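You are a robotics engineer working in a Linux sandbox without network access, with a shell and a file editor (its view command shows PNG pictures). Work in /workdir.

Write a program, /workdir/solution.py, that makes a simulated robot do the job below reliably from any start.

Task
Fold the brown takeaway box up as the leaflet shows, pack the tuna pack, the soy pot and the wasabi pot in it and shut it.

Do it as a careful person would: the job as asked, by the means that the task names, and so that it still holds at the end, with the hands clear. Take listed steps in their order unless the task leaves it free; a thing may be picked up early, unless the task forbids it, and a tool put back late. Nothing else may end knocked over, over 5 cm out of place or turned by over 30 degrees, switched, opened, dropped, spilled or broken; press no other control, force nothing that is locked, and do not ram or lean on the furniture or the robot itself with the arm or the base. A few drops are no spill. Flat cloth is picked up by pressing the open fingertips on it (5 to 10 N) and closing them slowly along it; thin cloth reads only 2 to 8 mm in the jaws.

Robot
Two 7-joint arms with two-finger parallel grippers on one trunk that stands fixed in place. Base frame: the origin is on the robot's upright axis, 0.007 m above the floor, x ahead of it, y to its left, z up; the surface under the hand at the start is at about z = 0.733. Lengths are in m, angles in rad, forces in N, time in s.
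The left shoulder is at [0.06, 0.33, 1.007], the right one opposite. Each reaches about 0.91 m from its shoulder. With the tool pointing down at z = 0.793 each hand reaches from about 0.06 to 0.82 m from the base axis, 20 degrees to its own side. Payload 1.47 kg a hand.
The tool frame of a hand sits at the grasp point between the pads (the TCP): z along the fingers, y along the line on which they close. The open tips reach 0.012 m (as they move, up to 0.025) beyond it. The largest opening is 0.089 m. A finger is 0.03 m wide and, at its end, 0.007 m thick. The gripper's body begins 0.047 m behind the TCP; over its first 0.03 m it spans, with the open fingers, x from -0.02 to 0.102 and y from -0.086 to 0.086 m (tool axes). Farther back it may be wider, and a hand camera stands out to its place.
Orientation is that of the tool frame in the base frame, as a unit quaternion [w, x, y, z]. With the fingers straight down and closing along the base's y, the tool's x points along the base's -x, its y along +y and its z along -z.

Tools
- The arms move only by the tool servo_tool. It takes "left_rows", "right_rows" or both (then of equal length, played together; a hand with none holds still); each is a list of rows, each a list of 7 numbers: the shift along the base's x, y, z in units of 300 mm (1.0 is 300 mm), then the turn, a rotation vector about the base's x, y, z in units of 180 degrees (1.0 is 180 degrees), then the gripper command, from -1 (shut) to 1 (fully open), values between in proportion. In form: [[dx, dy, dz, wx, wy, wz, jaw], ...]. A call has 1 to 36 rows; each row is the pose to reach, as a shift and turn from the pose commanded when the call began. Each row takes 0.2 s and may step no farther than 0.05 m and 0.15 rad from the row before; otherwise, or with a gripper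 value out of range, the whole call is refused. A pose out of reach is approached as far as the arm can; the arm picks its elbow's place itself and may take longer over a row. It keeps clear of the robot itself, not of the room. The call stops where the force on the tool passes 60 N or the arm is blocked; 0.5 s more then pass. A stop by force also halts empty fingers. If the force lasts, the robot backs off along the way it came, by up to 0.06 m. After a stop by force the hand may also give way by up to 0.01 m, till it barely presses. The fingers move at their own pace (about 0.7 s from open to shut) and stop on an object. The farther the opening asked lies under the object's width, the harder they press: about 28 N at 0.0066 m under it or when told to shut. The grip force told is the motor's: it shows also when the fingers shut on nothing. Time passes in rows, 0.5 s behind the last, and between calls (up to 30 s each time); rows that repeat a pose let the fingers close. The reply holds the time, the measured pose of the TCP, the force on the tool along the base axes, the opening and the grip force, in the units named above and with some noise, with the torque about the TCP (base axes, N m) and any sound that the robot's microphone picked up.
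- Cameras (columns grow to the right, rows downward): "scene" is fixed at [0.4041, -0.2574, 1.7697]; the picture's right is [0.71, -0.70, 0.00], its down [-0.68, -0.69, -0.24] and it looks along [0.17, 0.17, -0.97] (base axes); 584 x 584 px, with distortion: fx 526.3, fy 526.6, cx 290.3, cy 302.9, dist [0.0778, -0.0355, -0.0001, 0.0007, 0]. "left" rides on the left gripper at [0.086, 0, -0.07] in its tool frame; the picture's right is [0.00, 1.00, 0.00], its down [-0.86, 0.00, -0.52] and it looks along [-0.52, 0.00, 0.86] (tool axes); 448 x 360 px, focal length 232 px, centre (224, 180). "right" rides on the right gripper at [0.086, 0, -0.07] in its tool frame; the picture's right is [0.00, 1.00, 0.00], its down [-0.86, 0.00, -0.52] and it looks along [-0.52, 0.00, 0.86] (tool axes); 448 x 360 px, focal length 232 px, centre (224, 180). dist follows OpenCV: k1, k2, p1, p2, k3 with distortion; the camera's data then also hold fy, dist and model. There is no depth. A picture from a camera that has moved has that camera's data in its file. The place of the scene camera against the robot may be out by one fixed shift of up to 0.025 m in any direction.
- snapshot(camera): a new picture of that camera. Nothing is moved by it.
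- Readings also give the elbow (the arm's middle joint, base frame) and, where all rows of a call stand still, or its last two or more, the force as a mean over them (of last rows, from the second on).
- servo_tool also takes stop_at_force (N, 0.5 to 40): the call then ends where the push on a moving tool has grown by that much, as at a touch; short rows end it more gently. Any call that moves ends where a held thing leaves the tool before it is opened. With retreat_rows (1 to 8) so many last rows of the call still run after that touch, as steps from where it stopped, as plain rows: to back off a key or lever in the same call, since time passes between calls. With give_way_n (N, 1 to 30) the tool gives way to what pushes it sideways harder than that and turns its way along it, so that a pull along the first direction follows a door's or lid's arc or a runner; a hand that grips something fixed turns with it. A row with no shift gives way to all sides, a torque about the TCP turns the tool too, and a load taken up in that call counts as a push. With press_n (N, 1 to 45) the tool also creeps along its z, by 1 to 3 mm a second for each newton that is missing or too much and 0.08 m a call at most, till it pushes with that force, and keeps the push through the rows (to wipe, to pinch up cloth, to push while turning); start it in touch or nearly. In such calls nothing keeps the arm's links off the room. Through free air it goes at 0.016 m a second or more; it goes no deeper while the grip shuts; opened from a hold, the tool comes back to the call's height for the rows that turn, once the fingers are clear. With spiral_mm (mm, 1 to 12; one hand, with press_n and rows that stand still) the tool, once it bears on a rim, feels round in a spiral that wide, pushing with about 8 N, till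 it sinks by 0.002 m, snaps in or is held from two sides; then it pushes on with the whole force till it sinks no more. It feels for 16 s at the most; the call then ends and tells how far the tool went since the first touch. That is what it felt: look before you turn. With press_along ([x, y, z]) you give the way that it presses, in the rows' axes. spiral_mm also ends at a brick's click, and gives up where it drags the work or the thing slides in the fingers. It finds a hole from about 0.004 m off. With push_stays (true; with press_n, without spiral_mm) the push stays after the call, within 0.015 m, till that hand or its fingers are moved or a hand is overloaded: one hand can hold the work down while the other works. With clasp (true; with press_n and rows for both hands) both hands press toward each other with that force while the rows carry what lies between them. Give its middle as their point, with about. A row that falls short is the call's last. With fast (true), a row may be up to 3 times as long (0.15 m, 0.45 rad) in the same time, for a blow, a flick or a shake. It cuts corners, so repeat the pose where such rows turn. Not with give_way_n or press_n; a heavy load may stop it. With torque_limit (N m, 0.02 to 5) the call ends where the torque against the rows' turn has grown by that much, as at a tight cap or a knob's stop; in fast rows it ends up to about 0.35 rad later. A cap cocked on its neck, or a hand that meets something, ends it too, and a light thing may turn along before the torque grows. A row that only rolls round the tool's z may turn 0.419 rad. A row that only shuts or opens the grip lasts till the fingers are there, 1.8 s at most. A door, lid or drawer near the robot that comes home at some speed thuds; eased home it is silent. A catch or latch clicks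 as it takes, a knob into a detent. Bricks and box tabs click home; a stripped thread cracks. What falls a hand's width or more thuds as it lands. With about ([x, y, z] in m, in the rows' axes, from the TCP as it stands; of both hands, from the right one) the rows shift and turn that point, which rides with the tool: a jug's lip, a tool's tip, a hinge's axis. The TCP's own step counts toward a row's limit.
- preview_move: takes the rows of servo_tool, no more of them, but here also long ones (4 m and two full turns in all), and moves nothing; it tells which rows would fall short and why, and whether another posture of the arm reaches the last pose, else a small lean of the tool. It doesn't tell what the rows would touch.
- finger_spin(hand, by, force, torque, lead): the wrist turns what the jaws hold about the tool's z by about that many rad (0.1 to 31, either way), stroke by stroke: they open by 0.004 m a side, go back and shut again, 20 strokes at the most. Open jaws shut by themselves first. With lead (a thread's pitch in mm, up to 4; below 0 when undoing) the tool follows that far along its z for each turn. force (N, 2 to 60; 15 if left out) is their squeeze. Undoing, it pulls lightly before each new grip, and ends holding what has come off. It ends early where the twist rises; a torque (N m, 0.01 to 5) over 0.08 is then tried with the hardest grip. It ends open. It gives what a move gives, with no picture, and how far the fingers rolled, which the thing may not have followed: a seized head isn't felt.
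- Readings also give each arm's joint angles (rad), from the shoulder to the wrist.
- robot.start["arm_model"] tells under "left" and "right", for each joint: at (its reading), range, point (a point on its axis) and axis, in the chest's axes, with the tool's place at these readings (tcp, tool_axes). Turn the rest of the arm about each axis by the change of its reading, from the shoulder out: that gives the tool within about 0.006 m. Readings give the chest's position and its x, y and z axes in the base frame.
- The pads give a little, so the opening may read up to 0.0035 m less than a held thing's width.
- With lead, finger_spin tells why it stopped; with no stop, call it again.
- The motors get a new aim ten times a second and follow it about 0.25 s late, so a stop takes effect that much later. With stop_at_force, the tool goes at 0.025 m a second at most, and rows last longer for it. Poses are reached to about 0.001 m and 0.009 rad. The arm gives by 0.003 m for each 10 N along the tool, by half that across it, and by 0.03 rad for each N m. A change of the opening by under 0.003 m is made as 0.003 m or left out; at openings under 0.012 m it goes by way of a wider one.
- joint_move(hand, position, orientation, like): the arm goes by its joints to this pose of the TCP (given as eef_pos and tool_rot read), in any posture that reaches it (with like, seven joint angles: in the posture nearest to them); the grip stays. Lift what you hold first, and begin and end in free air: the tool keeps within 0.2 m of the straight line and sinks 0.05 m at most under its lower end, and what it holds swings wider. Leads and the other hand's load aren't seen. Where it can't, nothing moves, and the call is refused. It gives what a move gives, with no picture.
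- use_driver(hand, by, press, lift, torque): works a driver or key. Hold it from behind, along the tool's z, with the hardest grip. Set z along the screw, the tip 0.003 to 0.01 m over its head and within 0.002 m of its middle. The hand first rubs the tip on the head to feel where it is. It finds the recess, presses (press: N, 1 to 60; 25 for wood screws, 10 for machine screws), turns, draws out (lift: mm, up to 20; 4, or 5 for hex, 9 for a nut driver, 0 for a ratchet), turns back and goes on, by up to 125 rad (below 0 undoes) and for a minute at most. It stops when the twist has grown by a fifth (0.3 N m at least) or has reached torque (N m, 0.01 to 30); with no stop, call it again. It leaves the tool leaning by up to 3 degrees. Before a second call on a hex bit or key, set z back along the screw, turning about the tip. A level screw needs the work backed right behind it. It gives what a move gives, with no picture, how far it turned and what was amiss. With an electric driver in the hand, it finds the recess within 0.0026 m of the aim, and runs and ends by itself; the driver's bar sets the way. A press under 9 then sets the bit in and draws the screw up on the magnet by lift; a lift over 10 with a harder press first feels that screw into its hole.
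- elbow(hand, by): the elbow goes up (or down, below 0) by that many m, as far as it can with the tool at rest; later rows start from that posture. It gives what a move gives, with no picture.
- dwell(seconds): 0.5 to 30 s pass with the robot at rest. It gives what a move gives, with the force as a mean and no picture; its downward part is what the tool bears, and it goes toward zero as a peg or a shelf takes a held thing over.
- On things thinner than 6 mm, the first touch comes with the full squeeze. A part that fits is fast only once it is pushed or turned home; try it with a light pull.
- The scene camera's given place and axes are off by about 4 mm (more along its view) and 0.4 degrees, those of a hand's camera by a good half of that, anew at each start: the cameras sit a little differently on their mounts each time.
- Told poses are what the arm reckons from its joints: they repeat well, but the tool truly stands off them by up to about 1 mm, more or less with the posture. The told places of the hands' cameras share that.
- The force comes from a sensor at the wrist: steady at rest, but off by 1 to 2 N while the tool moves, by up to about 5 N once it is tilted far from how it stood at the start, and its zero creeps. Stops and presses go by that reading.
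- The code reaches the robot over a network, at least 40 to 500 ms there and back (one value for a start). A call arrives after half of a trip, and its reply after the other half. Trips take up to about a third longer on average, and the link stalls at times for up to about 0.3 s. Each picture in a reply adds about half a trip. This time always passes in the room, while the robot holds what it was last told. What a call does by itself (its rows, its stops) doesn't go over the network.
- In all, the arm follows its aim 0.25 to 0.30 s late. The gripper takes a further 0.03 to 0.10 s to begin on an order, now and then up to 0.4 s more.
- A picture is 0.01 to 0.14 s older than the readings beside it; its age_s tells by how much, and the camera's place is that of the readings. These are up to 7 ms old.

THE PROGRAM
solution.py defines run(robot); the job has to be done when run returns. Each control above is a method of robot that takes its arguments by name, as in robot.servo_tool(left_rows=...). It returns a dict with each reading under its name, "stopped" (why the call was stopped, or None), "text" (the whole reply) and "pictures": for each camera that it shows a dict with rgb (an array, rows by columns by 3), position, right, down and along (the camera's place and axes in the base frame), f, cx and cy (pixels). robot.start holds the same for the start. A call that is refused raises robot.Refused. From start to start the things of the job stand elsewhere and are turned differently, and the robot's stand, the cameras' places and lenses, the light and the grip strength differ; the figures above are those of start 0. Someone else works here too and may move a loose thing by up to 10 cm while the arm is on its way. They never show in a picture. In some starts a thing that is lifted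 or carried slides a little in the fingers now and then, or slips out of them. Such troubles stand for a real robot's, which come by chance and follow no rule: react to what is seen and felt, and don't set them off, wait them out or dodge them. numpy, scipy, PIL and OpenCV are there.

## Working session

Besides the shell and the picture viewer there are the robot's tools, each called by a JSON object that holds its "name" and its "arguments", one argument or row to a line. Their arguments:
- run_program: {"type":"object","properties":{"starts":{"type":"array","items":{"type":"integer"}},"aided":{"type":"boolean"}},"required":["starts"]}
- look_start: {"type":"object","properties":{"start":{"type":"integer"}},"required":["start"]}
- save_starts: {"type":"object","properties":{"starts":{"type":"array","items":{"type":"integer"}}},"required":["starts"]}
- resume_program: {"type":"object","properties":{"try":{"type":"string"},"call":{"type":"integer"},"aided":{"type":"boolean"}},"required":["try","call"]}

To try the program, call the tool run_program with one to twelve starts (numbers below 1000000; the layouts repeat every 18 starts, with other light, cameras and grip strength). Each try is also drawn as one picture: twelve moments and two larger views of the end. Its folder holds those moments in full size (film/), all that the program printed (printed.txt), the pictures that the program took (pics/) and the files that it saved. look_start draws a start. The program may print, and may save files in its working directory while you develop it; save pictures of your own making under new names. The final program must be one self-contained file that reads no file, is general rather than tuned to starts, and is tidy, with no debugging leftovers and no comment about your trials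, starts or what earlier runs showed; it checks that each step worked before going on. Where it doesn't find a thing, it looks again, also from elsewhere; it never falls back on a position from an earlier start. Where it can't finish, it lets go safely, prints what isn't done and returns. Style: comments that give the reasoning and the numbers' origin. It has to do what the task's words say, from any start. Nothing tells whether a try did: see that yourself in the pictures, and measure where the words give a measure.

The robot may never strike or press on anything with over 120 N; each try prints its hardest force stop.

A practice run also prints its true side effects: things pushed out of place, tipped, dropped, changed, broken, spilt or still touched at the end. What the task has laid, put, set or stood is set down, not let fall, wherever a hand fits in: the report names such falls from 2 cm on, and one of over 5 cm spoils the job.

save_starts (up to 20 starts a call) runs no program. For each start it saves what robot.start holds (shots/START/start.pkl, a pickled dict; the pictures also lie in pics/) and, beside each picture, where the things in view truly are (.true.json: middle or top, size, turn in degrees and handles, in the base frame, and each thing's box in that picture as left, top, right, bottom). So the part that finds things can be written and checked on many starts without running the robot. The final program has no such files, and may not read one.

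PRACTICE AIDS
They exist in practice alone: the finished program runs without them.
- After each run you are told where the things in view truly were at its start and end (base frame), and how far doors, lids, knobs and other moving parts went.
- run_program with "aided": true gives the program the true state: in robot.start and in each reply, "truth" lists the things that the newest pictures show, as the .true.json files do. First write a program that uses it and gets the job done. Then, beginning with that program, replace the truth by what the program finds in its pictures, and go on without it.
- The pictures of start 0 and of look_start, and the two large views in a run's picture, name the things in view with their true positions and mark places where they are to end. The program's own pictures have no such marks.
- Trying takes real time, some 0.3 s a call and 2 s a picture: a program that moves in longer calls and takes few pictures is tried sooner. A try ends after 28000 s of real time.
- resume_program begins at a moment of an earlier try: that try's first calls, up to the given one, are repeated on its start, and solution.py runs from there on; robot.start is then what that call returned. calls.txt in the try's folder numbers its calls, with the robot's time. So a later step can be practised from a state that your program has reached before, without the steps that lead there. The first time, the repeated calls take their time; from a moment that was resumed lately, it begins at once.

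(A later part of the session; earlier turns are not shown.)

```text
truly, at the end (base frame, m): brown takeaway box middle [0.454, -0.145, 0.75], turned 180.0 degrees; brown takeaway box inside top [0.454, -0.146, 0.751], turned 180.0 degrees; brown takeaway box wall top middle [0.454, -0.056, 0.801], turned to 94.9 degrees (shut 90.0, open 0.0); brown takeaway box front wall middle [0.454, -0.053, 0.776], turned to 89.5 degrees (shut 90.0, open 0.0); brown takeaway box inner wall middle [0.454, -0.06, 0.775], turned to 84.3 degrees (shut 90.0, open 0.0); brown takeaway box lid flap middle [0.454, -0.066, 0.776], turned to 97.2 degrees (shut 90.0, open 0.0); brown takeaway box back wall middle [0.453, -0.236, 0.775], turned to 90.5 degrees (shut 90.0, open 0.0); brown takeaway box lid middle [0.454, -0.149, 0.799], turned to 90.6 degrees (shut 90.0, open 0.0); brown takeaway box right lid wing middle [0.371, -0.146, 0.779], turned to 88.0 degrees (shut 90.0, open 0.0); brown takeaway box right side middle [0.367, -0.144, 0.775], turned to 89.9 degrees (shut 90.0, open 0.0); brown takeaway box left lid wing middle [0.534, -0.147, 0.779], turned to 96.0 degrees (shut 90.0, open 0.0); brown takeaway box left side middle [0.54, -0.145, 0.775], turned to 89.9 degrees (shut 90.0, open 0.0); order tray middle [0.654, 0.14, 0.752], turned 69.0 degrees; grinder nut middle [0.571, 0.386, 0.914], turned -91.0 degrees; grinder head middle [0.571, 0.386, 0.884], turned -91.0 degrees; grinder barrel middle [0.571, 0.386, 0.82], turned -91.0 degrees
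truly, parts that move: brown takeaway box right side turns from 90 (shut) to 0 (open) degrees: 0 at the start, 0 to 154.7 on the way, 89.9 at the end; brown takeaway box right front ear turns from 90 (shut) to 0 (open) degrees: -0 at the start, -57.9 to 141.3 on the way, 89.6 at the end; brown takeaway box right back ear turns from 90 (shut) to 0 (open) degrees: 0.1 at the start, -57.9 to 156.3 on the way, 91.3 at the end; brown takeaway box front wall turns from 90 (shut) to 0 (open) degrees: 0.1 at the start, -0.1 to 90.6 on the way, 89.5 at the end; brown takeaway box back wall turns from 90 (shut) to 0 (open) degrees: 0 at the start, -3.1 to 90.5 on the way, 90.5 at the end; brown takeaway box wall top turns from 90 (shut) to 0 (open) degrees: 0 at the start, 0 to 97.9 on the way, 94.9 at the end; brown takeaway box left back ear turns from 90 (shut) to 0 (open) degrees: 0.1 at the start, -56.6 to 156.9 on the way, 91.7 at the end; brown takeaway box left side turns from 90 (shut) to 0 (open) degrees: 0 at the start, 0 to 154.6 on the way, 89.9 at the end
Trouble: the lid did not stay shut
Trouble: the lid did not stay shut
Trouble: the lid did not stay shut
Trouble: the lid did not stay shut
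Not done: shutting the lid

start 10: the program ran to its end; ended at 984 s after 511 calls; force stops 0; side effects: none; picture: runs/063_start10/film.png
truly, at the start (base frame, m): brown takeaway box middle [0.492, -0.196, 0.746], turned -180.0 degrees; tuna pack middle [0.492, 0.07, 0.759], turned 14.0 degrees; brown takeaway box inside top [0.492, -0.198, 0.747], turned -180.0 degrees; soy pot middle [0.476, 0.136, 0.759], turned 14.0 degrees; wasabi pot middle [0.459, 0.204, 0.759], turned 14.0 degrees; grinder nut middle [0.461, 0.352, 0.902], turned -87.0 degrees; grinder head middle [0.461, 0.352, 0.873], turned -87.0 degrees; order tray middle [0.476, 0.136, 0.748], turned 14.0 degrees; grinder barrel middle [0.461, 0.352, 0.812], turned -87.0 degrees; grinder foot middle [0.461, 0.352, 0.824], turned -87.0 degrees; brown takeaway box inner wall middle [0.492, -0.022, 0.746], turned to 0.0 degrees (shut 90.0, open 0.0); brown takeaway box right side middle [0.38, -0.196, 0.746], turned to 0.0 degrees (shut 90.0, open 0.0); brown takeaway box wall top middle [0.492, -0.05, 0.746], turned to 0.0 degrees (shut 90.0, open 0.0); brown takeaway box right back ear middle [0.381, -0.313, 0.746], turned to 0.1 degrees (shut 90.0, open 0.0); brown takeaway box right front ear middle [0.38, -0.079, 0.746], turned to -0.0 degrees (shut 90.0, open 0.0); brown takeaway box back wall middle [0.493, -0.314, 0.746], turned to 0.0 degrees (shut 90.0, open 0.0)
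truly, at the end (base frame, m): brown takeaway box middle [0.457, -0.141, 0.746], turned -180.0 degrees; tuna pack middle [0.492, 0.07, 0.759], turned 14.0 degrees; brown takeaway box inside top [0.457, -0.142, 0.747], turned -180.0 degrees; soy pot middle [0.478, 0.133, 0.759], turned 14.0 degrees; wasabi pot middle [0.459, 0.204, 0.759], turned 14.0 degrees; brown takeaway box lid flap middle [0.457, -0.436, 0.835], turned to 97.8 degrees (shut 90.0, open 0.0); brown takeaway box right lid wing middle [0.362, -0.361, 0.805], turned to 51.6 degrees (shut 90.0, open 0.0); brown takeaway box lid middle [0.457, -0.363, 0.789], turned to -0.8 degrees (shut 90.0, open 0.0); brown takeaway box wall top middle [0.457, -0.052, 0.797], turned to 88.5 degrees (shut 90.0, open 0.0); brown takeaway box left lid wing middle [0.537, -0.36, 0.809], turned to 95.1 degrees (shut 90.0, open 0.0); brown takeaway box right front ear middle [0.399, -0.052, 0.772], turned to 89.6 degrees (shut 90.0, open 0.0); brown takeaway box front wall middle [0.457, -0.049, 0.771], turned to 89.4 degrees (shut 90.0, open 0.0); brown takeaway box inner wall middle [0.457, -0.056, 0.772], turned to 90.7 degrees (shut 90.0, open 0.0); brown takeaway box left front ear middle [0.514, -0.052, 0.772], turned to 89.6 degrees (shut 90.0, open 0.0); brown takeaway box right back ear middle [0.398, -0.228, 0.772], turned to 91.6 degrees (shut 90.0, open 0.0); brown takeaway box back wall middle [0.457, -0.257, 0.754], turned to 18.9 degrees (shut 90.0, open 0.0)
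truly, parts that move: brown takeaway box inner wall turns from 90 (shut) to 0 (open) degrees: 0 at the start, 0 to 108.3 on the way, 90.7 at the end; brown takeaway box right side turns from 90 (shut) to 0 (open) degrees: 0 at the start, 0 to 150.1 on the way, 89.3 at the end; brown takeaway box wall top turns from 90 (shut) to 0 (open) degrees: 0 at the start, 0 to 97.5 on the way, 88.5 at the end; brown takeaway box right back ear turns from 90 (shut) to 0 (open) degrees: 0.1 at the start, -41.8 to 156.3 on the way, 91.6 at the end; brown takeaway box right front ear turns from 90 (shut) to 0 (open) degrees: -0 at the start, -41.8 to 139.1 on the way, 89.6 at the end; brown takeaway box back wall turns from 90 (shut) to 0 (open) degrees: 0 at the start, 0 to 85.1 on the way, 18.9 at the end; brown takeaway box front wall turns from 90 (shut) to 0 (open) degrees: 0.1 at the start, -0.3 to 91.5 on the way, 89.4 at the end; brown takeaway box left back ear turns from 90 (shut) to 0 (open) degrees: 0.1 at the start, -39.8 to 161.3 on the way, 93.6 at the end
Trouble: the tuna pack could not be put in the box
Trouble: the tuna pack could not be put in the box
Trouble: the tuna pack could not be put in the box
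Trouble: the tuna pack could not be put in the box
Not done: packing the tuna pack; packing the soy pot; packing the wasabi pot; shutting the lid

start 11: the program ran to its end; ended at 723 s after 375 calls; force stops 0; side effects: none; picture: runs/063_start11/film.png
truly, at the start (base frame, m): brown takeaway box middle [0.596, -0.29, 0.735], turned -167.0 degrees; tuna pack middle [0.689, 0.234, 0.748], turned 161.0 degrees; brown takeaway box inside top [0.596, -0.292, 0.736], turned -167.0 degrees; soy pot middle [0.663, 0.161, 0.747], turned 161.0 degrees; wasabi pot middle [0.636, 0.084, 0.747], turned 161.0 degrees; brown takeaway box right front ear middle [0.46, -0.201, 0.735], turned to -0.0 degrees (shut 90.0, open 0.0); worn burr middle [0.541, 0.518, 0.747], turned -89.0 degrees; spares dish middle [0.541, 0.518, 0.739], turned -89.0 degrees; brown takeaway box wall top middle [0.563, -0.148, 0.735], turned to 0.0 degrees (shut 90.0, open 0.0); brown takeaway box inner wall middle [0.557, -0.12, 0.735], turned to 0.0 degrees (shut 90.0, open 0.0); brown takeaway box front wall middle [0.569, -0.176, 0.735], turned to 0.1 degrees (shut 90.0, open 0.0); brown takeaway box right side middle [0.486, -0.315, 0.735], turned to 0.0 degrees (shut 90.0, open 0.0); grinder nut middle [0.624, 0.394, 0.894], turned -89.0 degrees; grinder head middle [0.624, 0.394, 0.865], turned -89.0 degrees; grinder barrel middle [0.624, 0.394, 0.802], turned -89.0 degrees; brown takeaway box left front ear middle [0.679, -0.151, 0.735], turned to -0.0 degrees (shut 90.0, open 0.0)
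truly, at the end (base frame, m): brown takeaway box middle [0.518, -0.137, 0.735], turned 179.0 degrees; brown takeaway box inside top [0.518, -0.139, 0.736], turned 179.0 degrees; brown takeaway box wall top middle [0.519, -0.049, 0.786], turned to 94.4 degrees (shut 90.0, open 0.0); brown takeaway box front wall middle [0.519, -0.045, 0.761], turned to 89.5 degrees (shut 90.0, open 0.0); brown takeaway box inner wall middle [0.519, -0.053, 0.76], turned to 84.8 degrees (shut 90.0, open 0.0); brown takeaway box lid flap middle [0.519, -0.059, 0.76], turned to 98.2 degrees (shut 90.0, open 0.0); brown takeaway box back wall middle [0.517, -0.229, 0.761], turned to 90.5 degrees (shut 90.0, open 0.0); order tray middle [0.663, 0.161, 0.738], turned 161.0 degrees; brown takeaway box left back ear middle [0.575, -0.225, 0.76], turned to 92.6 degrees (shut 90.0, open 0.0); brown takeaway box lid middle [0.518, -0.142, 0.783], turned to 91.2 degrees (shut 90.0, open 0.0); brown takeaway box right lid wing middle [0.435, -0.138, 0.763], turned to 87.9 degrees (shut 90.0, open 0.0); brown takeaway box left lid wing middle [0.597, -0.14, 0.763], turned to 96.5 degrees (shut 90.0, open 0.0); brown takeaway box right side middle [0.431, -0.136, 0.761], turned to 89.7 degrees (shut 90.0, open 0.0); brown takeaway box left side middle [0.604, -0.138, 0.761], turned to 90.0 degrees (shut 90.0, open 0.0); grinder head middle [0.624, 0.394, 0.865], turned -89.0 degrees; grinder nut middle [0.624, 0.394, 0.894], turned -89.0 degrees
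truly, parts that move: brown takeaway box right front ear turns from 90 (shut) to 0 (open) degrees: -0 at the start, -45 to 141 on the way, 89.6 at the end; brown takeaway box wall top turns from 90 (shut) to 0 (open) degrees: 0 at the start, 0 to 97.6 on the way, 94.4 at the end; brown takeaway box inner wall turns from 90 (shut) to 0 (open) degrees: 0 at the start, 0 to 109.3 on the way, 84.8 at the end; brown takeaway box front wall turns from 90 (shut) to 0 (open) degrees: 0.1 at the start, -1 to 91.1 on the way, 89.5 at the end; brown takeaway box right side turns from 90 (shut) to 0 (open) degrees: 0 at the start, 0 to 150.9 on the way, 89.7 at the end; brown takeaway box left front ear turns from 90 (shut) to 0 (open) degrees: -0 at the start, -61.1 to 139.8 on the way, 89.6 at the end; brown takeaway box right back ear turns from 90 (shut) to 0 (open) degrees: 0.1 at the start, -44.9 to 158.6 on the way, 92.2 at the end; brown takeaway box back wall turns from 90 (shut) to 0 (open) degrees: 0 at the start, 0 to 90.6 on the way, 90.5 at the end
The box is folded, packed and shut.

start 12: the program ran to its end; ended at 748 s after 382 calls; force stops 0; side effects: none; picture: runs/063_start12/film.png
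truly, at the start (base frame, m): brown takeaway box middle [0.513, -0.016, 0.747], turned -148.0 degrees; tuna pack middle [0.498, 0.293, 0.759], turned -80.0 degrees; brown takeaway box inside top [0.514, -0.017, 0.748], turned -148.0 degrees; soy pot middle [0.572, 0.306, 0.759], turned -80.0 degrees; wasabi pot middle [0.648, 0.32, 0.759], turned -80.0 degrees; brown takeaway box right side middle [0.417, -0.074, 0.747], turned to 0.0 degrees (shut 90.0, open 0.0); brown takeaway box right back ear middle [0.479, -0.174, 0.747], turned to 0.1 degrees (shut 90.0, open 0.0); brown takeaway box back wall middle [0.574, -0.116, 0.747], turned to 0.0 degrees (shut 90.0, open 0.0); brown takeaway box right front ear middle [0.356, 0.026, 0.747], turned to -0.0 degrees (shut 90.0, open 0.0); brown takeaway box front wall middle [0.452, 0.084, 0.747], turned to 0.1 degrees (shut 90.0, open 0.0); brown takeaway box right lid wing middle [0.548, -0.267, 0.747], turned to 0.0 degrees (shut 90.0, open 0.0); grinder nut middle [0.463, 0.527, 0.896], turned -82.0 degrees; brown takeaway box lid middle [0.633, -0.211, 0.747], turned to -0.0 degrees (shut 90.0, open 0.0); brown takeaway box wall top middle [0.436, 0.109, 0.747], turned to 0.0 degrees (shut 90.0, open 0.0); brown takeaway box left side middle [0.609, 0.043, 0.747], turned to 0.0 degrees (shut 90.0, open 0.0); brown takeaway box left back ear middle [0.67, -0.056, 0.747], turned to 0.1 degrees (shut 90.0, open 0.0)
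truly, at the end (base frame, m): brown takeaway box middle [0.457, -0.139, 0.747], turned 180.0 degrees; brown takeaway box wall top middle [0.458, -0.05, 0.798], turned to 94.8 degrees (shut 90.0, open 0.0); brown takeaway box front wall middle [0.458, -0.047, 0.773], turned to 89.5 degrees (shut 90.0, open 0.0); brown takeaway box inner wall middle [0.458, -0.054, 0.772], turned to 84.4 degrees (shut 90.0, open 0.0); brown takeaway box lid flap middle [0.458, -0.06, 0.774], turned to 97.2 degrees (shut 90.0, open 0.0); brown takeaway box back wall middle [0.457, -0.23, 0.773], turned to 90.5 degrees (shut 90.0, open 0.0); brown takeaway box left back ear middle [0.515, -0.225, 0.773], turned to 94.2 degrees (shut 90.0, open 0.0); brown takeaway box lid middle [0.457, -0.143, 0.796], turned to 90.5 degrees (shut 90.0, open 0.0); brown takeaway box right lid wing middle [0.375, -0.14, 0.776], turned to 87.9 degrees (shut 90.0, open 0.0); brown takeaway box left lid wing middle [0.538, -0.141, 0.776], turned to 95.2 degrees (shut 90.0, open 0.0); brown takeaway box left side middle [0.544, -0.139, 0.773], turned to 89.8 degrees (shut 90.0, open 0.0); brown takeaway box right side middle [0.371, -0.139, 0.773], turned to 89.8 degrees (shut 90.0, open 0.0); order tray middle [0.572, 0.306, 0.75], turned -80.0 degrees; box leaflet middle [0.881, 0.16, 0.878], turned -82.0 degrees
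truly, parts that move: brown takeaway box right side turns from 90 (shut) to 0 (open) degrees: 0 at the start, 0 to 154.6 on the way, 89.8 at the end; brown takeaway box right back ear turns from 90 (shut) to 0 (open) degrees: 0.1 at the start, -57.7 to 158.8 on the way, 92.6 at the end; brown takeaway box back wall turns from 90 (shut) to 0 (open) degrees: 0 at the start, 0 to 90.6 on the way, 90.5 at the end; brown takeaway box right front ear turns from 90 (shut) to 0 (open) degrees: -0 at the start, -57.8 to 140.5 on the way, 89.6 at the end; brown takeaway box front wall turns from 90 (shut) to 0 (open) degrees: 0.1 at the start, -0.3 to 91.2 on the way, 89.5 at the end; brown takeaway box right lid wing turns from 90 (shut) to 0 (open) degrees: 0 at the start, -0.4 to 103.1 on the way, 87.9 at the end; brown takeaway box lid turns from 90 (shut) to 0 (open) degrees: -0 at the start, -3.2 to 90.5 on the way, 90.5 at the end; brown takeaway box wall top turns from 90 (shut) to 0 (open) degrees: 0 at the start, 0 to 97.5 on the way, 94.8 at the end
The box is folded, packed and shut.

start 13: the program ran to its end; ended at 798 s after 380 calls; force stops 0; side effects: none; picture: runs/063_start13/film.png
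truly, at the start (base frame, m): brown takeaway box middle [0.631, -0.21, 0.74], turned 172.0 degrees; tuna pack middle [0.681, 0.206, 0.753], turned 136.0 degrees; brown takeaway box inside top [0.631, -0.212, 0.742], turned 172.0 degrees; soy pot middle [0.634, 0.157, 0.753], turned 136.0 degrees; wasabi pot middle [0.585, 0.105, 0.753], turned 136.0 degrees; grinder nut middle [0.621, 0.372, 0.897], turned -89.0 degrees; brown takeaway box right side middle [0.52, -0.195, 0.74], turned to -0.0 degrees (shut 90.0, open 0.0); grinder head middle [0.621, 0.372, 0.868], turned -89.0 degrees; brown takeaway box right front ear middle [0.536, -0.079, 0.74], turned to 0.0 degrees (shut 90.0, open 0.0); brown takeaway box right back ear middle [0.504, -0.311, 0.74], turned to 0.1 degrees (shut 90.0, open 0.0); order tray middle [0.634, 0.157, 0.743], turned 136.0 degrees; grinder barrel middle [0.621, 0.372, 0.807], turned -89.0 degrees; brown takeaway box front wall middle [0.647, -0.094, 0.74], turned to 0.1 degrees (shut 90.0, open 0.0); brown takeaway box back wall middle [0.615, -0.327, 0.74], turned to 0.1 degrees (shut 90.0, open 0.0); brown takeaway box wall top middle [0.651, -0.066, 0.741], turned to 0.0 degrees (shut 90.0, open 0.0); grinder foot middle [0.621, 0.372, 0.819], turned -89.0 degrees
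truly, at the end (base frame, m): brown takeaway box middle [0.509, -0.144, 0.74], turned 180.0 degrees; brown takeaway box wall top middle [0.509, -0.055, 0.791], turned to 93.9 degrees (shut 90.0, open 0.0); brown takeaway box front wall middle [0.509, -0.052, 0.766], turned to 89.5 degrees (shut 90.0, open 0.0); brown takeaway box inner wall middle [0.509, -0.059, 0.766], turned to 85.3 degrees (shut 90.0, open 0.0); order tray middle [0.634, 0.157, 0.743], turned 136.0 degrees; brown takeaway box back wall middle [0.508, -0.235, 0.766], turned to 90.5 degrees (shut 90.0, open 0.0); brown takeaway box left back ear middle [0.566, -0.231, 0.766], turned to 93.5 degrees (shut 90.0, open 0.0); brown takeaway box lid middle [0.509, -0.148, 0.79], turned to 90.5 degrees (shut 90.0, open 0.0); brown takeaway box left lid wing middle [0.589, -0.146, 0.77], turned to 95.6 degrees (shut 90.0, open 0.0); brown takeaway box left side middle [0.595, -0.144, 0.766], turned to 89.7 degrees (shut 90.0, open 0.0); brown takeaway box right side middle [0.422, -0.143, 0.766], turned to 89.7 degrees (shut 90.0, open 0.0); grinder head middle [0.621, 0.372, 0.868], turned -89.0 degrees; grinder nut middle [0.621, 0.372, 0.897], turned -89.0 degrees; grinder barrel middle [0.621, 0.372, 0.807], turned -89.0 degrees; grinder foot middle [0.621, 0.372, 0.819], turned -89.0 degrees; spares dish middle [0.538, 0.495, 0.745], turned -89.0 degrees
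truly, parts that move: brown takeaway box right side turns from 90 (shut) to 0 (open) degrees: -0 at the start, -0 to 156.3 on the way, 89.7 at the end; brown takeaway box right front ear turns from 90 (shut) to 0 (open) degrees: 0 at the start, -63.1 to 141.2 on the way, 89.6 at the end; brown takeaway box right back ear turns from 90 (shut) to 0 (open) degrees: 0.1 at the start, -63.1 to 156.9 on the way, 91.6 at the end; brown takeaway box front wall turns from 90 (shut) to 0 (open) degrees: 0.1 at the start, -0 to 91.1 on the way, 89.5 at the end; brown takeaway box back wall turns from 90 (shut) to 0 (open) degrees: 0.1 at the start, -3.1 to 90.6 on the way, 90.5 at the end; brown takeaway box wall top turns from 90 (shut) to 0 (open) degrees: 0 at the start, 0 to 93.9 on the way, 93.9 at the end; brown takeaway box right lid wing turns from 90 (shut) to 0 (open) degrees: 0 at the start, -0.4 to 106 on the way, 87.9 at the end; brown takeaway box lid turns from 90 (shut) to 0 (open) degrees: -0.1 at the start, -1.8 to 90.5 on the way, 90.5 at the end
The box is folded, packed and shut.

start 14: the program ran to its end; ended at 817 s after 378 calls; force stops 0; side effects: none; picture: runs/063_start14/film.png
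truly, at the start (base frame, m): brown takeaway box middle [0.461, -0.146, 0.745], turned -148.0 degrees; tuna pack middle [0.49, 0.235, 0.757], turned -102.0 degrees; brown takeaway box inside top [0.462, -0.148, 0.746], turned -148.0 degrees; soy pot middle [0.564, 0.219, 0.757], turned -102.0 degrees; wasabi pot middle [0.642, 0.202, 0.757], turned -102.0 degrees; grinder nut middle [0.47, 0.403, 0.907], turned -85.0 degrees; grinder head middle [0.47, 0.403, 0.877], turned -85.0 degrees; grinder barrel middle [0.47, 0.403, 0.814], turned -85.0 degrees; brown takeaway box front wall middle [0.399, -0.047, 0.745], turned to 0.1 degrees (shut 90.0, open 0.0); brown takeaway box left side middle [0.556, -0.087, 0.745], turned to 0.0 degrees (shut 90.0, open 0.0); brown takeaway box wall top middle [0.383, -0.023, 0.745], turned to 0.0 degrees (shut 90.0, open 0.0); brown takeaway box right side middle [0.366, -0.206, 0.745], turned to 0.0 degrees (shut 90.0, open 0.0); grinder foot middle [0.47, 0.403, 0.826], turned -85.0 degrees; order tray middle [0.564, 0.219, 0.747], turned -102.0 degrees; brown takeaway box left front ear middle [0.494, 0.013, 0.745], turned to -0.0 degrees (shut 90.0, open 0.0); brown takeaway box inner wall middle [0.368, 0.002, 0.745], turned to 0.0 degrees (shut 90.0, open 0.0)
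truly, at the end (base frame, m): brown takeaway box middle [0.458, -0.137, 0.745], turned 180.0 degrees; brown takeaway box inside top [0.458, -0.138, 0.746], turned 180.0 degrees; brown takeaway box wall top middle [0.458, -0.048, 0.796], turned to 94.9 degrees (shut 90.0, open 0.0); brown takeaway box front wall middle [0.458, -0.045, 0.771], turned to 89.5 degrees (shut 90.0, open 0.0); brown takeaway box inner wall middle [0.458, -0.052, 0.77], turned to 84.3 degrees (shut 90.0, open 0.0); brown takeaway box lid flap middle [0.458, -0.059, 0.768], turned to 98.4 degrees (shut 90.0, open 0.0); brown takeaway box back wall middle [0.458, -0.228, 0.771], turned to 90.5 degrees (shut 90.0, open 0.0); brown takeaway box left back ear middle [0.516, -0.224, 0.77], turned to 92.2 degrees (shut 90.0, open 0.0); order tray middle [0.565, 0.219, 0.747], turned -102.0 degrees; brown takeaway box lid middle [0.458, -0.141, 0.793], turned to 91.7 degrees (shut 90.0, open 0.0); brown takeaway box left lid wing middle [0.538, -0.139, 0.773], turned to 97.2 degrees (shut 90.0, open 0.0); brown takeaway box right lid wing middle [0.375, -0.138, 0.772], turned to 88.0 degrees (shut 90.0, open 0.0); brown takeaway box right side middle [0.372, -0.136, 0.771], turned to 89.8 degrees (shut 90.0, open 0.0); brown takeaway box left side middle [0.545, -0.137, 0.771], turned to 90.0 degrees (shut 90.0, open 0.0); grinder barrel middle [0.47, 0.403, 0.814], turned -85.0 degrees; grinder foot middle [0.47, 0.403, 0.826], turned -85.0 degrees
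truly, parts that move: brown takeaway box front wall turns from 90 (shut) to 0 (open) degrees: 0.1 at the start, -0.1 to 90.9 on the way, 89.5 at the end; brown takeaway box left side turns from 90 (shut) to 0 (open) degrees: 0 at the start, 0 to 158.5 on the way, 90 at the end; brown takeaway box wall top turns from 90 (shut) to 0 (open) degrees: 0 at the start, 0 to 98 on the way, 94.9 at the end; brown takeaway box right side turns from 90 (shut) to 0 (open) degrees: 0 at the start, 0 to 153.8 on the way, 89.8 at the end; brown takeaway box left front ear turns from 90 (shut) to 0 (open) degrees: -0 at the start, -69.9 to 141.6 on the way, 89.6 at the end; brown takeaway box inner wall turns from 90 (shut) to 0 (open) degrees: 0 at the start, 0 to 100.8 on the way, 84.3 at the end; brown takeaway box right front ear turns from 90 (shut) to 0 (open) degrees: -0 at the start, -55.1 to 140.4 on the way, 89.6 at the end; brown takeaway box back wall turns from 90 (shut) to 0 (open) degrees: 0 at the start, 0 to 90.6 on the way, 90.5 at the end
The box is folded, packed and shut.

start 17: the program ran to its end; ended at 882 s after 456 calls; force stops 0; side effects: order tray tipped; order tray on the floor; order soy on the floor; order wasabi on the floor; order tray was pushed out of place; order tray was dropped, not set down; picture: runs/063_start17/film.png
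truly, at the start (base frame, m): brown takeaway box middle [0.658, -0.194, 0.742], turned 135.0 degrees; tuna pack middle [0.718, 0.102, 0.754], turned 58.0 degrees; brown takeaway box inside top [0.656, -0.195, 0.743], turned 135.0 degrees; soy pot middle [0.657, 0.14, 0.754], turned 58.0 degrees; wasabi pot middle [0.594, 0.18, 0.754], turned 58.0 degrees; brown takeaway box right lid wing middle [0.421, -0.286, 0.742], turned to 0.0 degrees (shut 90.0, open 0.0); brown takeaway box right back ear middle [0.496, -0.197, 0.742], turned to 0.1 degrees (shut 90.0, open 0.0); brown takeaway box lid middle [0.495, -0.356, 0.742], turned to -0.0 degrees (shut 90.0, open 0.0); brown takeaway box back wall middle [0.574, -0.276, 0.742], turned to 0.0 degrees (shut 90.0, open 0.0); brown takeaway box right side middle [0.578, -0.114, 0.742], turned to 0.0 degrees (shut 90.0, open 0.0); brown takeaway box lid flap middle [0.419, -0.431, 0.742], turned to 0.0 degrees (shut 90.0, open 0.0); worn burr middle [0.713, 0.506, 0.753], turned -103.0 degrees; spares dish middle [0.713, 0.506, 0.746], turned -103.0 degrees; brown takeaway box left lid wing middle [0.565, -0.43, 0.742], turned to 0.0 degrees (shut 90.0, open 0.0); brown takeaway box left back ear middle [0.654, -0.355, 0.742], turned to 0.1 degrees (shut 90.0, open 0.0); grinder nut middle [0.761, 0.366, 0.897], turned -103.0 degrees
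truly, at the end (base frame, m): brown takeaway box middle [0.512, -0.144, 0.742], turned 180.0 degrees; tuna pack middle [0.333, 0.098, 0.01], turned 101.0 degrees; brown takeaway box inside top [0.512, -0.146, 0.743], turned 180.0 degrees; soy pot middle [0.73, -1.397, 0.01], turned 138.0 degrees; brown takeaway box lid flap middle [0.511, -0.438, 0.834], turned to 97.3 degrees (shut 90.0, open 0.0); brown takeaway box right lid wing middle [0.417, -0.363, 0.803], turned to 52.3 degrees (shut 90.0, open 0.0); brown takeaway box lid middle [0.511, -0.366, 0.787], turned to -0.7 degrees (shut 90.0, open 0.0); brown takeaway box wall top middle [0.512, -0.056, 0.793], turned to 88.9 degrees (shut 90.0, open 0.0); brown takeaway box left lid wing middle [0.591, -0.363, 0.807], turned to 94.5 degrees (shut 90.0, open 0.0); brown takeaway box front wall middle [0.512, -0.052, 0.768], turned to 89.4 degrees (shut 90.0, open 0.0); brown takeaway box inner wall middle [0.512, -0.059, 0.768], turned to 90.3 degrees (shut 90.0, open 0.0); brown takeaway box left front ear middle [0.57, -0.056, 0.768], turned to 89.6 degrees (shut 90.0, open 0.0); brown takeaway box right back ear middle [0.453, -0.233, 0.767], turned to 88.5 degrees (shut 90.0, open 0.0); brown takeaway box back wall middle [0.511, -0.26, 0.751], turned to 19.6 degrees (shut 90.0, open 0.0); brown takeaway box left back ear middle [0.57, -0.231, 0.768], turned to 92.4 degrees (shut 90.0, open 0.0); brown takeaway box right side middle [0.425, -0.144, 0.768], turned to 90.0 degrees (shut 90.0, open 0.0)
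truly, parts that move: brown takeaway box right lid wing turns from 90 (shut) to 0 (open) degrees: 0 at the start, -0.2 to 103.5 on the way, 52.3 at the end; brown takeaway box right back ear turns from 90 (shut) to 0 (open) degrees: 0.1 at the start, -49.5 to 152.5 on the way, 88.5 at the end; brown takeaway box lid turns from 90 (shut) to 0 (open) degrees: -0 at the start, -3 to 9.5 on the way, -0.7 at the end; brown takeaway box back wall turns from 90 (shut) to 0 (open) degrees: 0 at the start, -0.4 to 85 on the way, 19.6 at the end; brown takeaway box right side turns from 90 (shut) to 0 (open) degrees: 0 at the start, 0 to 152 on the way, 90 at the end; brown takeaway box lid flap turns from 90 (shut) to 0 (open) degrees: 0 at the start, -5.5 to 165.2 on the way, 97.3 at the end; brown takeaway box left lid wing turns from 90 (shut) to 0 (open) degrees: 0 at the start, 0 to 161.1 on the way, 94.5 at the end; brown takeaway box left back ear turns from 90 (shut) to 0 (open) degrees: 0.1 at the start, -32.8 to 158.9 on the way, 92.4 at the end
Trouble: the box is not where it was
Trouble: the box is not where it was
Trouble: the tuna pack is not to be seen
Trouble: the tuna pack is not to be seen
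Trouble: the tuna pack is not to be seen
Trouble: the tuna pack is not to be seen
Not done: packing the tuna pack; packing the soy pot; packing the wasabi pot; shutting the lid
```

```bash
cd /workdir; cp -r src bak/s063; N=063_start17 ./L place_blank . 190 | head -42
```

```text
runs/063_start17
== place_blank call 6 t 8
16 touch L e(1,-0,1) F(-1.0,0.6,2.8) R e(0,-0,1) F(0.1,-0.4,1.8) box(1.7,-0.6,-3.9,-0.0)  [-4.6272 -5.9852]
17 caged L e(4,3,9) F(-1.0,4.3,10.2) R e(0,-1,2) F(0.4,-2.0,3.2) box(1.7,-0.6,-3.9,-0.0) 
18 dragged L e(6,-1,9) F(3.8,1.6,12.2) R e(1,-4,4) F(1.1,-3.9,6.6) box(-41.5,-59.3,0.1,24.0) 
22  LOC (0.585,-0.204,-21.5) box(1.6,-0.7,0.1,0.5) q0.74
22 TROUBLE the box is not where it was L e(1,0,-0) F(0.0,-0.1,-0.1) R e(0,0,-0) F(0.5,-0.2,0.0) box(1.6,-0.7,0.1,0.5) 
31  LOC (0.586,-0.203,-21.2) box(1.1,-1.7,0.1,0.2) q0.86
41 touch L e(-0,-0,1) F(-0.4,0.0,2.2) R e(0,0,1) F(0.2,0.0,1.6) box(1.1,-1.7,0.1,0.2)  [-0.5   -1.858]
42 caged L e(3,2,9) F(-3.2,6.9,14.3) R e(1,-7,2) F(2.8,-7.3,1.5) box(7.7,-7.7,0.1,-0.8) 
43 dragged L e(6,-1,10) F(4.1,2.7,13.2) R e(1,-1,4) F(-0.6,-2.2,6.7) box(-30.3,-34.2,-0.1,14.2) 
   ! 45 ['heard: thud, thud']
47  LOC (0.542,-0.222,-6.2) box(1.3,-0.7,-0.1,0.2) q0.77
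47 TROUBLE the box is not where it was L e(-0,-0,-0) F(0.4,-0.4,-0.5) R e(0,-0,-0) F(-0.1,-0.2,-0.2) box(1.3,-0.7,-0.1,0.2) 
56  LOC (0.543,-0.222,-6.1) box(0.3,-1.4,-0.1,0.1) q0.84
66 touch L e(0,-0,1) F(-0.7,1.0,2.4) R e(-0,-0,1) F(1.1,-0.1,1.7) box(0.3,-1.4,-0.1,0.1)  [-0.8   -1.958]
67 caged L e(1,0,2) F(-1.9,2.4,5.3) R e(1,-1,1) F(1.5,-1.7,2.8) box(0.3,-1.4,-0.1,0.1) 
68 dragged L e(2,1,2) F(2.2,2.3,5.2) R e(0,-1,1) F(1.2,-1.9,3.6) box(-15.7,-11.2,-0.0,5.1) 
72  LOC (0.522,-0.230,-0.7) box(1.0,-1.4,-0.0,-0.3) q0.75
== calibrate call 72 t 136
84  LOC (0.523,-0.230,-0.8) box(-0.2,-0.9,-0.2,-0.2) q0.00
0.999457198032396 {'scene': array([  0.8, -12.3,  22.2,  -2. ,  -1. ,  -8.2]), 'left': array([ 0.3, -1.8,  1.3, -0.7, -1.5, -3.2]), 'right': array([ 2.1, -2.2,  2.5, -1.9, -4.1,  2.6])}
== fold_near_side call 84 t 150
96 peel push L e(-3,-7,14) F(-7.1,2.1,22.0) R e(5,-1,2) F(10.5,-0.3,-0.2) w82.5 box(-1.2,-2.9,-0.2,-0.2) 
97 peel 15 R e(4,-1,3) F(9.3,-0.2,1.1) w82.5 box(-4.2,-3.0,19.8,-0.2,tilt 14) bac=4 fs=6 fro=2 ns=14
98 peel 30 R e(5,-1,4) F(9.8,-0.4,3.4) w82.5 box(-12.2,-3.1,40.8,-0.2,tilt 28) bac=8 fs=8 lid=3 ns=28 nw=2
99 peel 44 R e(5,-1,5) F(8.7,0.2,5.6) w82.8 box(-23.2,-2.2,56.8,-0.2,tilt 42) bac=14 fs=10 lid=6 ns=41 nw=4
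113  LOC (0.523,-0.232,-1.0) box(-0.2,-0.1,-0.2,0.0) q0.60 ns:13/15
115 bend 80 L e(6,-3,18) F(1.5,-0.3,20.5) R e(-1,0,0) F(-4.8,-0.7,0.8) w40.8 box(2.8,-0.1,-0.2,0.0) bac=0 fs=1 fro=0 lid=-0 ns=75 nw=1
118 bend peak L e(6,-3,18) F(1.8,-0.3,20.6) R e(0,0,1) F(-3.6,0.1,2.2) w40.5 box(2.8,-0.1,-0.2,0.0) ns=86
119 bend rest box(2.8,-0.1,-0.2,0.0) ns=47
121 bend 80 L e(6,-3,18) F(2.7,-2.0,20.1) R e(-1,-0,-1) F(-2.6,0.1,-2.6) box(2.8,-0.1,-0.2,0.0) ns=82
124 bend peak L e(6,-3,18) F(3.0,-2.3,19.8) R e(4,0,4) F(-1.1,1.1,9.7) box(2.8,0.9,-0.2,0.0) nbe=-50 nfe=-50 ns=152
125 bend rest box(2.8,0.9,-0.2,0.0) nbe=-25 nfe=-25 ns=89
129  LOC (0.524,-0.229,-0.4) box(-0.7,-1.0,-0.2,-0.6) q0.73 ns:88/89 nfe:-25/-25 nbe:-25/-25
    shows near side 7 129
== fold_far_side call 129 t 247
139 swing L e(-2,0,-0) F(-2.8,-0.2,-2.0) w3.2 R e(5,0,12) F(-1.6,0.3,19.3) box(30.3,-0.7,66.8,-0.6,tilt 49) bac=17 fs=46 fw=5 lid=7 ns=47
142 swung box(0.3,0.0,-0.2,0.4) bac=1 fs=22 fw=1 lid=-1 nbe=-22 ns=75
152  LOC (0.526,-0.230,0.0) box(-0.8,-0.1,-0.2,-0.0) q0.64 ns:78/78 nbe:-23/-22 fs:21/22
154 bend 80 L e(3,-4,17) F(-0.2,-0.7,21.5) R e(1,0,-0) F(3.6,-0.3,-2.8) w40.8 box(-0.8,-0.1,-0.2,-0.0) fs=77 ns=78
157 bend peak L e(3,-4,17) F(-0.3,-0.5,21.6) R e(1,0,0) F(3.5,0.4,-2.5) w40.8 box(-0.8,-0.1,-0.2,-0.0) fs=88
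```

View /workdir/runs/063_start17/film.png

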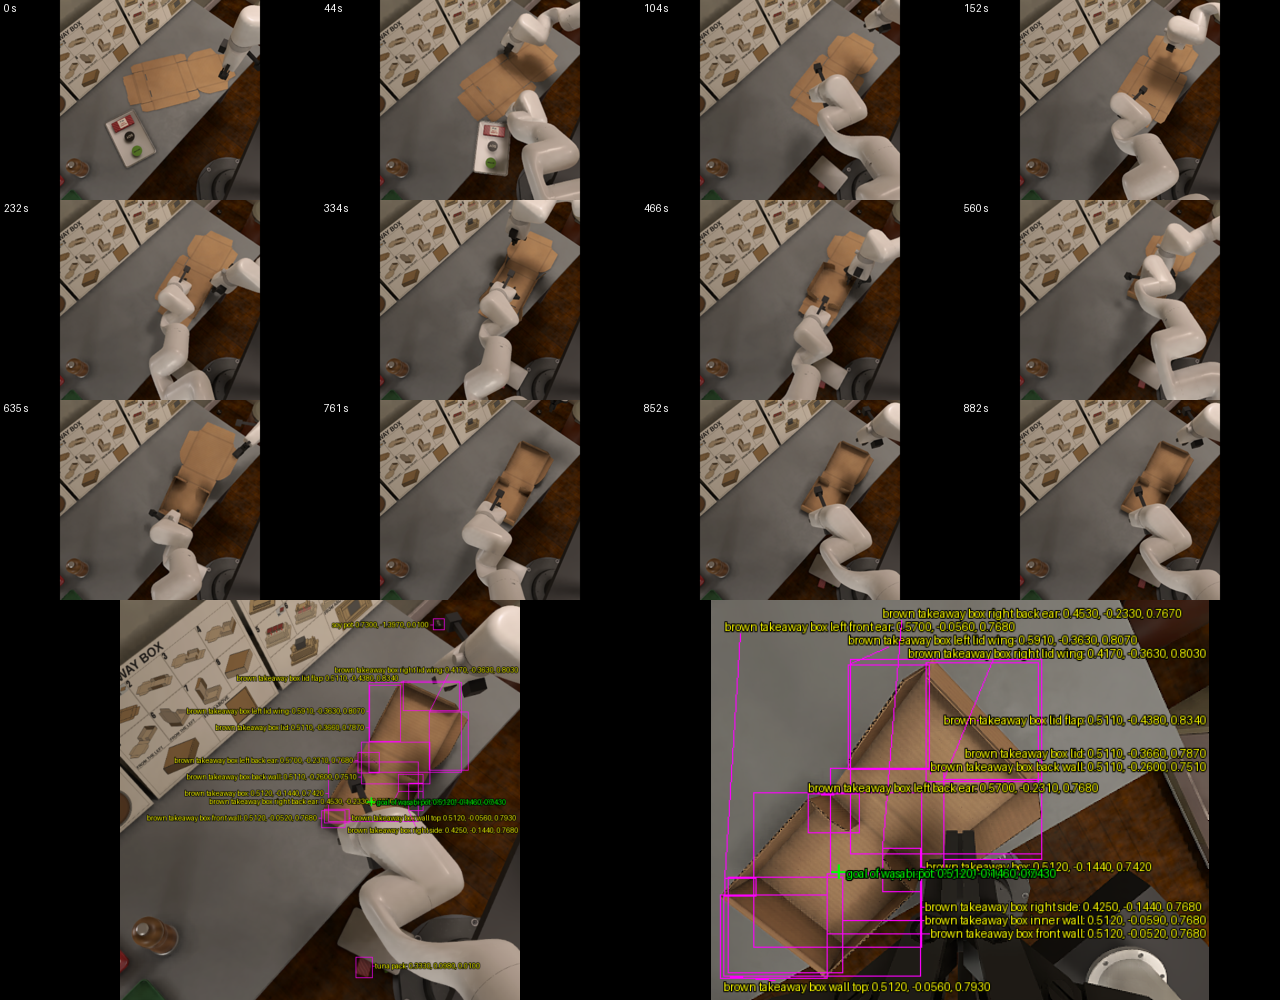

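```bash
cd /workdir && grep -B4 -A3 "TROUBLE" runs/063_start6/log.txt | cut -c1-220; N=063_start9 ./L check_lid . 170 | head -5;  N=063_start10 ./L tuna . 170 | head -18; grep -m1 -A1 "out of reach" runs/063_start4/log.txt | tail -1; grep -h "LOC" runs/063*/log.txt | grep -c . ; for d in runs/063*; do sed -n '/^== check_lid/,$p' $d/log.txt | grep -m1 LOC; done
```

```text
50 peel 30 R e(5,-1,4) F(9.8,-0.8,3.1) w81.9 box(-11.4,-4.1,40.7,-0.5,tilt 28) bac=8 fs=8 lid=3 ns=28 nw=2
51 peel 44 R e(5,-1,5) F(9.5,-0.5,5.1) w82.3 box(-22.4,-3.2,56.6,0.5,tilt 41) bac=13 fs=11 lid=5 ns=41 nw=4
65  LOC (0.462,-0.186,-0.8) box(-0.6,-0.3,-0.3,-0.2) q0.66 +-(0.2,0.2,0.06) ns:14/15
   ! 67 ["stopped in row 4 (right hand): the arm was blocked (arm near the robot's body); the commanded pose is now the measured one"]
67 TROUBLE stopped in row 4 (right hand): the arm was blocked (arm near the robot's body); the commanded pose is now the measured one L e(0,0,0) F(-0.1,0.3,1.6) w0.0 R e(0,0,0) F(-0.3,-0.1,0.2) w40.6 box(-0.6,-0.3,-0.3,-
77  LOC (0.461,-0.185,-0.6) box(-0.1,-1.4,-0.3,-0.4) q0.82 +-(0.1,0.2,0.04) ns:16/15
86  LOC (0.463,-0.188,-0.9) box(-0.4,-1.1,-0.3,-0.1) q0.66 +-(0.2,0.2,0.06) ns:13/15
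88 bend 80 L e(6,-3,18) F(2.6,0.0,21.7) w0.0 R e(-1,-0,0) F(-4.9,-0.2,0.4) w41.0 box(2.6,-0.0,-0.3,0.9) ns=75
runs/063_start9
== check_lid call 384 t 903
389  LOC (0.455,-0.145,-0.3) box(-1.1,0.1,-0.1,0.3) q0.76
393 TROUBLE the lid did not stay shut L e(-0,0,-0) F(0.0,0.1,0.3) R e(-0,-0,-0) F(-0.7,1.6,0.0) box(-1.1,0.1,-0.1,0.3) 
403  LOC (0.455,-0.145,-0.3) box(-0.6,0.5,-0.1,0.3) q0.80 lid:84/91
runs/063_start10
== tuna call 303 t 606
    tuna pack [0.4928 0.0693] [99.6 47.9] [ 0.8 -0.7 10. ] [0.101, 0.048, 0.021] 0.0
    soy pot [0.4769 0.1354] [43.8 43.1] [ 0.9 -0.6 10. ] [0.045, 0.045, 0.021] 
    wasabi pot [0.4592 0.2045] [44.2 44.2] [ 0.2  0.5 10. ] [0.045, 0.045, 0.021] 
    tuna pack [0.4897 0.0692] [95.  49.6] [-2.3 -0.8 10. ] [0.101, 0.048, 0.021] -0.4
    soy pot [0.4798 0.1381] [45.5 40.9] [ 3.8  2.1 10. ] [0.045, 0.045, 0.021] 
    tuna pack [0.4929 0.0693] [102.   49.8] [ 0.9 -0.7 10. ] [0.101, 0.048, 0.021] -0.4
    soy pot [0.4767 0.1347] [43. 42.] [ 0.7 -0.3 10. ] [0.045, 0.045, 0.021] 
    wasabi pot [0.4577 0.205 ] [46.1 42.2] [-1.3  1.  10. ] [0.045, 0.045, 0.021] 
    tuna pack [0.4897 0.069 ] [95.1 49.3] [-2.3 -1.  10. ] [0.101, 0.048, 0.021] 0.0
    soy pot [0.4793 0.1369] [46.8 38.8] [ 3.3  1.9 10. ] [0.045, 0.045, 0.021] 
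    tuna pack [0.4932 0.0694] [102.   49.7] [ 1.2 -0.6 10. ] [0.101, 0.048, 0.021] -0.2
    soy pot [0.4767 0.135 ] [44. 42.] [ 0.7  0.  10. ] [0.045, 0.045, 0.021] 
    wasabi pot [0.4579 0.2048] [44.2 40.2] [-1.1  0.8 10. ] [0.045, 0.045, 0.021] 
    tuna pack [0.4898 0.0689] [94.7 49.3] [-2.2 -1.1 10. ] [0.101, 0.048, 0.021] 0.0
    soy pot [0.4777 0.1332] [47.5 41.3] [ 1.7 -1.8 10. ] [0.045, 0.045, 0.021] 
    tuna pack [0.4927 0.0696] [101.7  49.9] [ 0.7 -0.4 10. ] [0.101, 0.048, 0.021] -0.3
{'left': [0.236, 1.239, 0.853, 1.497, -0.559, 0.145, -0.62], 'right': [0.93, -1.883, -1.276, 3.164, -1.485, 1.714, 2.468]}
281
377  LOC (0.443,-0.143,0.2) box(-1.3,-0.9,-0.5,-0.2) q0.93 +-(0.2,0.2,0.11) lid:89/90
375  LOC (0.518,-0.137,-0.6) box(0.1,-0.1,0.5,-0.4) q0.91 +-(0.2,0.2,0.11) lid:88/91
382  LOC (0.458,-0.138,-0.1) box(-0.6,-0.6,-0.1,0.1) q0.91 +-(0.2,0.2,0.10) lid:89/90
380  LOC (0.511,-0.143,-0.5) box(-1.6,-0.6,-0.8,0.5) q0.73 +-(0.2,0.2,0.12) lid:88/90
378  LOC (0.459,-0.136,-0.2) box(-0.6,-1.1,0.1,0.2) q0.92 +-(0.2,0.2,0.10) lid:88/92
383  LOC (0.455,-0.144,-1.0) box(-0.4,-0.4,-0.1,-0.0) q0.87 +-(0.2,0.2,0.11) lid:87/91
408  LOC (0.461,-0.139,-0.6) box(-0.4,-0.2,-0.3,-0.4) q0.79 +-(0.1,0.2,0.11) lid:84/90
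378  LOC (0.519,-0.140,-0.8) box(0.1,-0.1,0.2,-0.2) q0.90 +-(0.2,0.2,0.11) lid:89/90
389  LOC (0.455,-0.145,-0.3) box(-1.1,0.1,-0.1,0.3) q0.76 +-(0.2,0.2,0.11)
```

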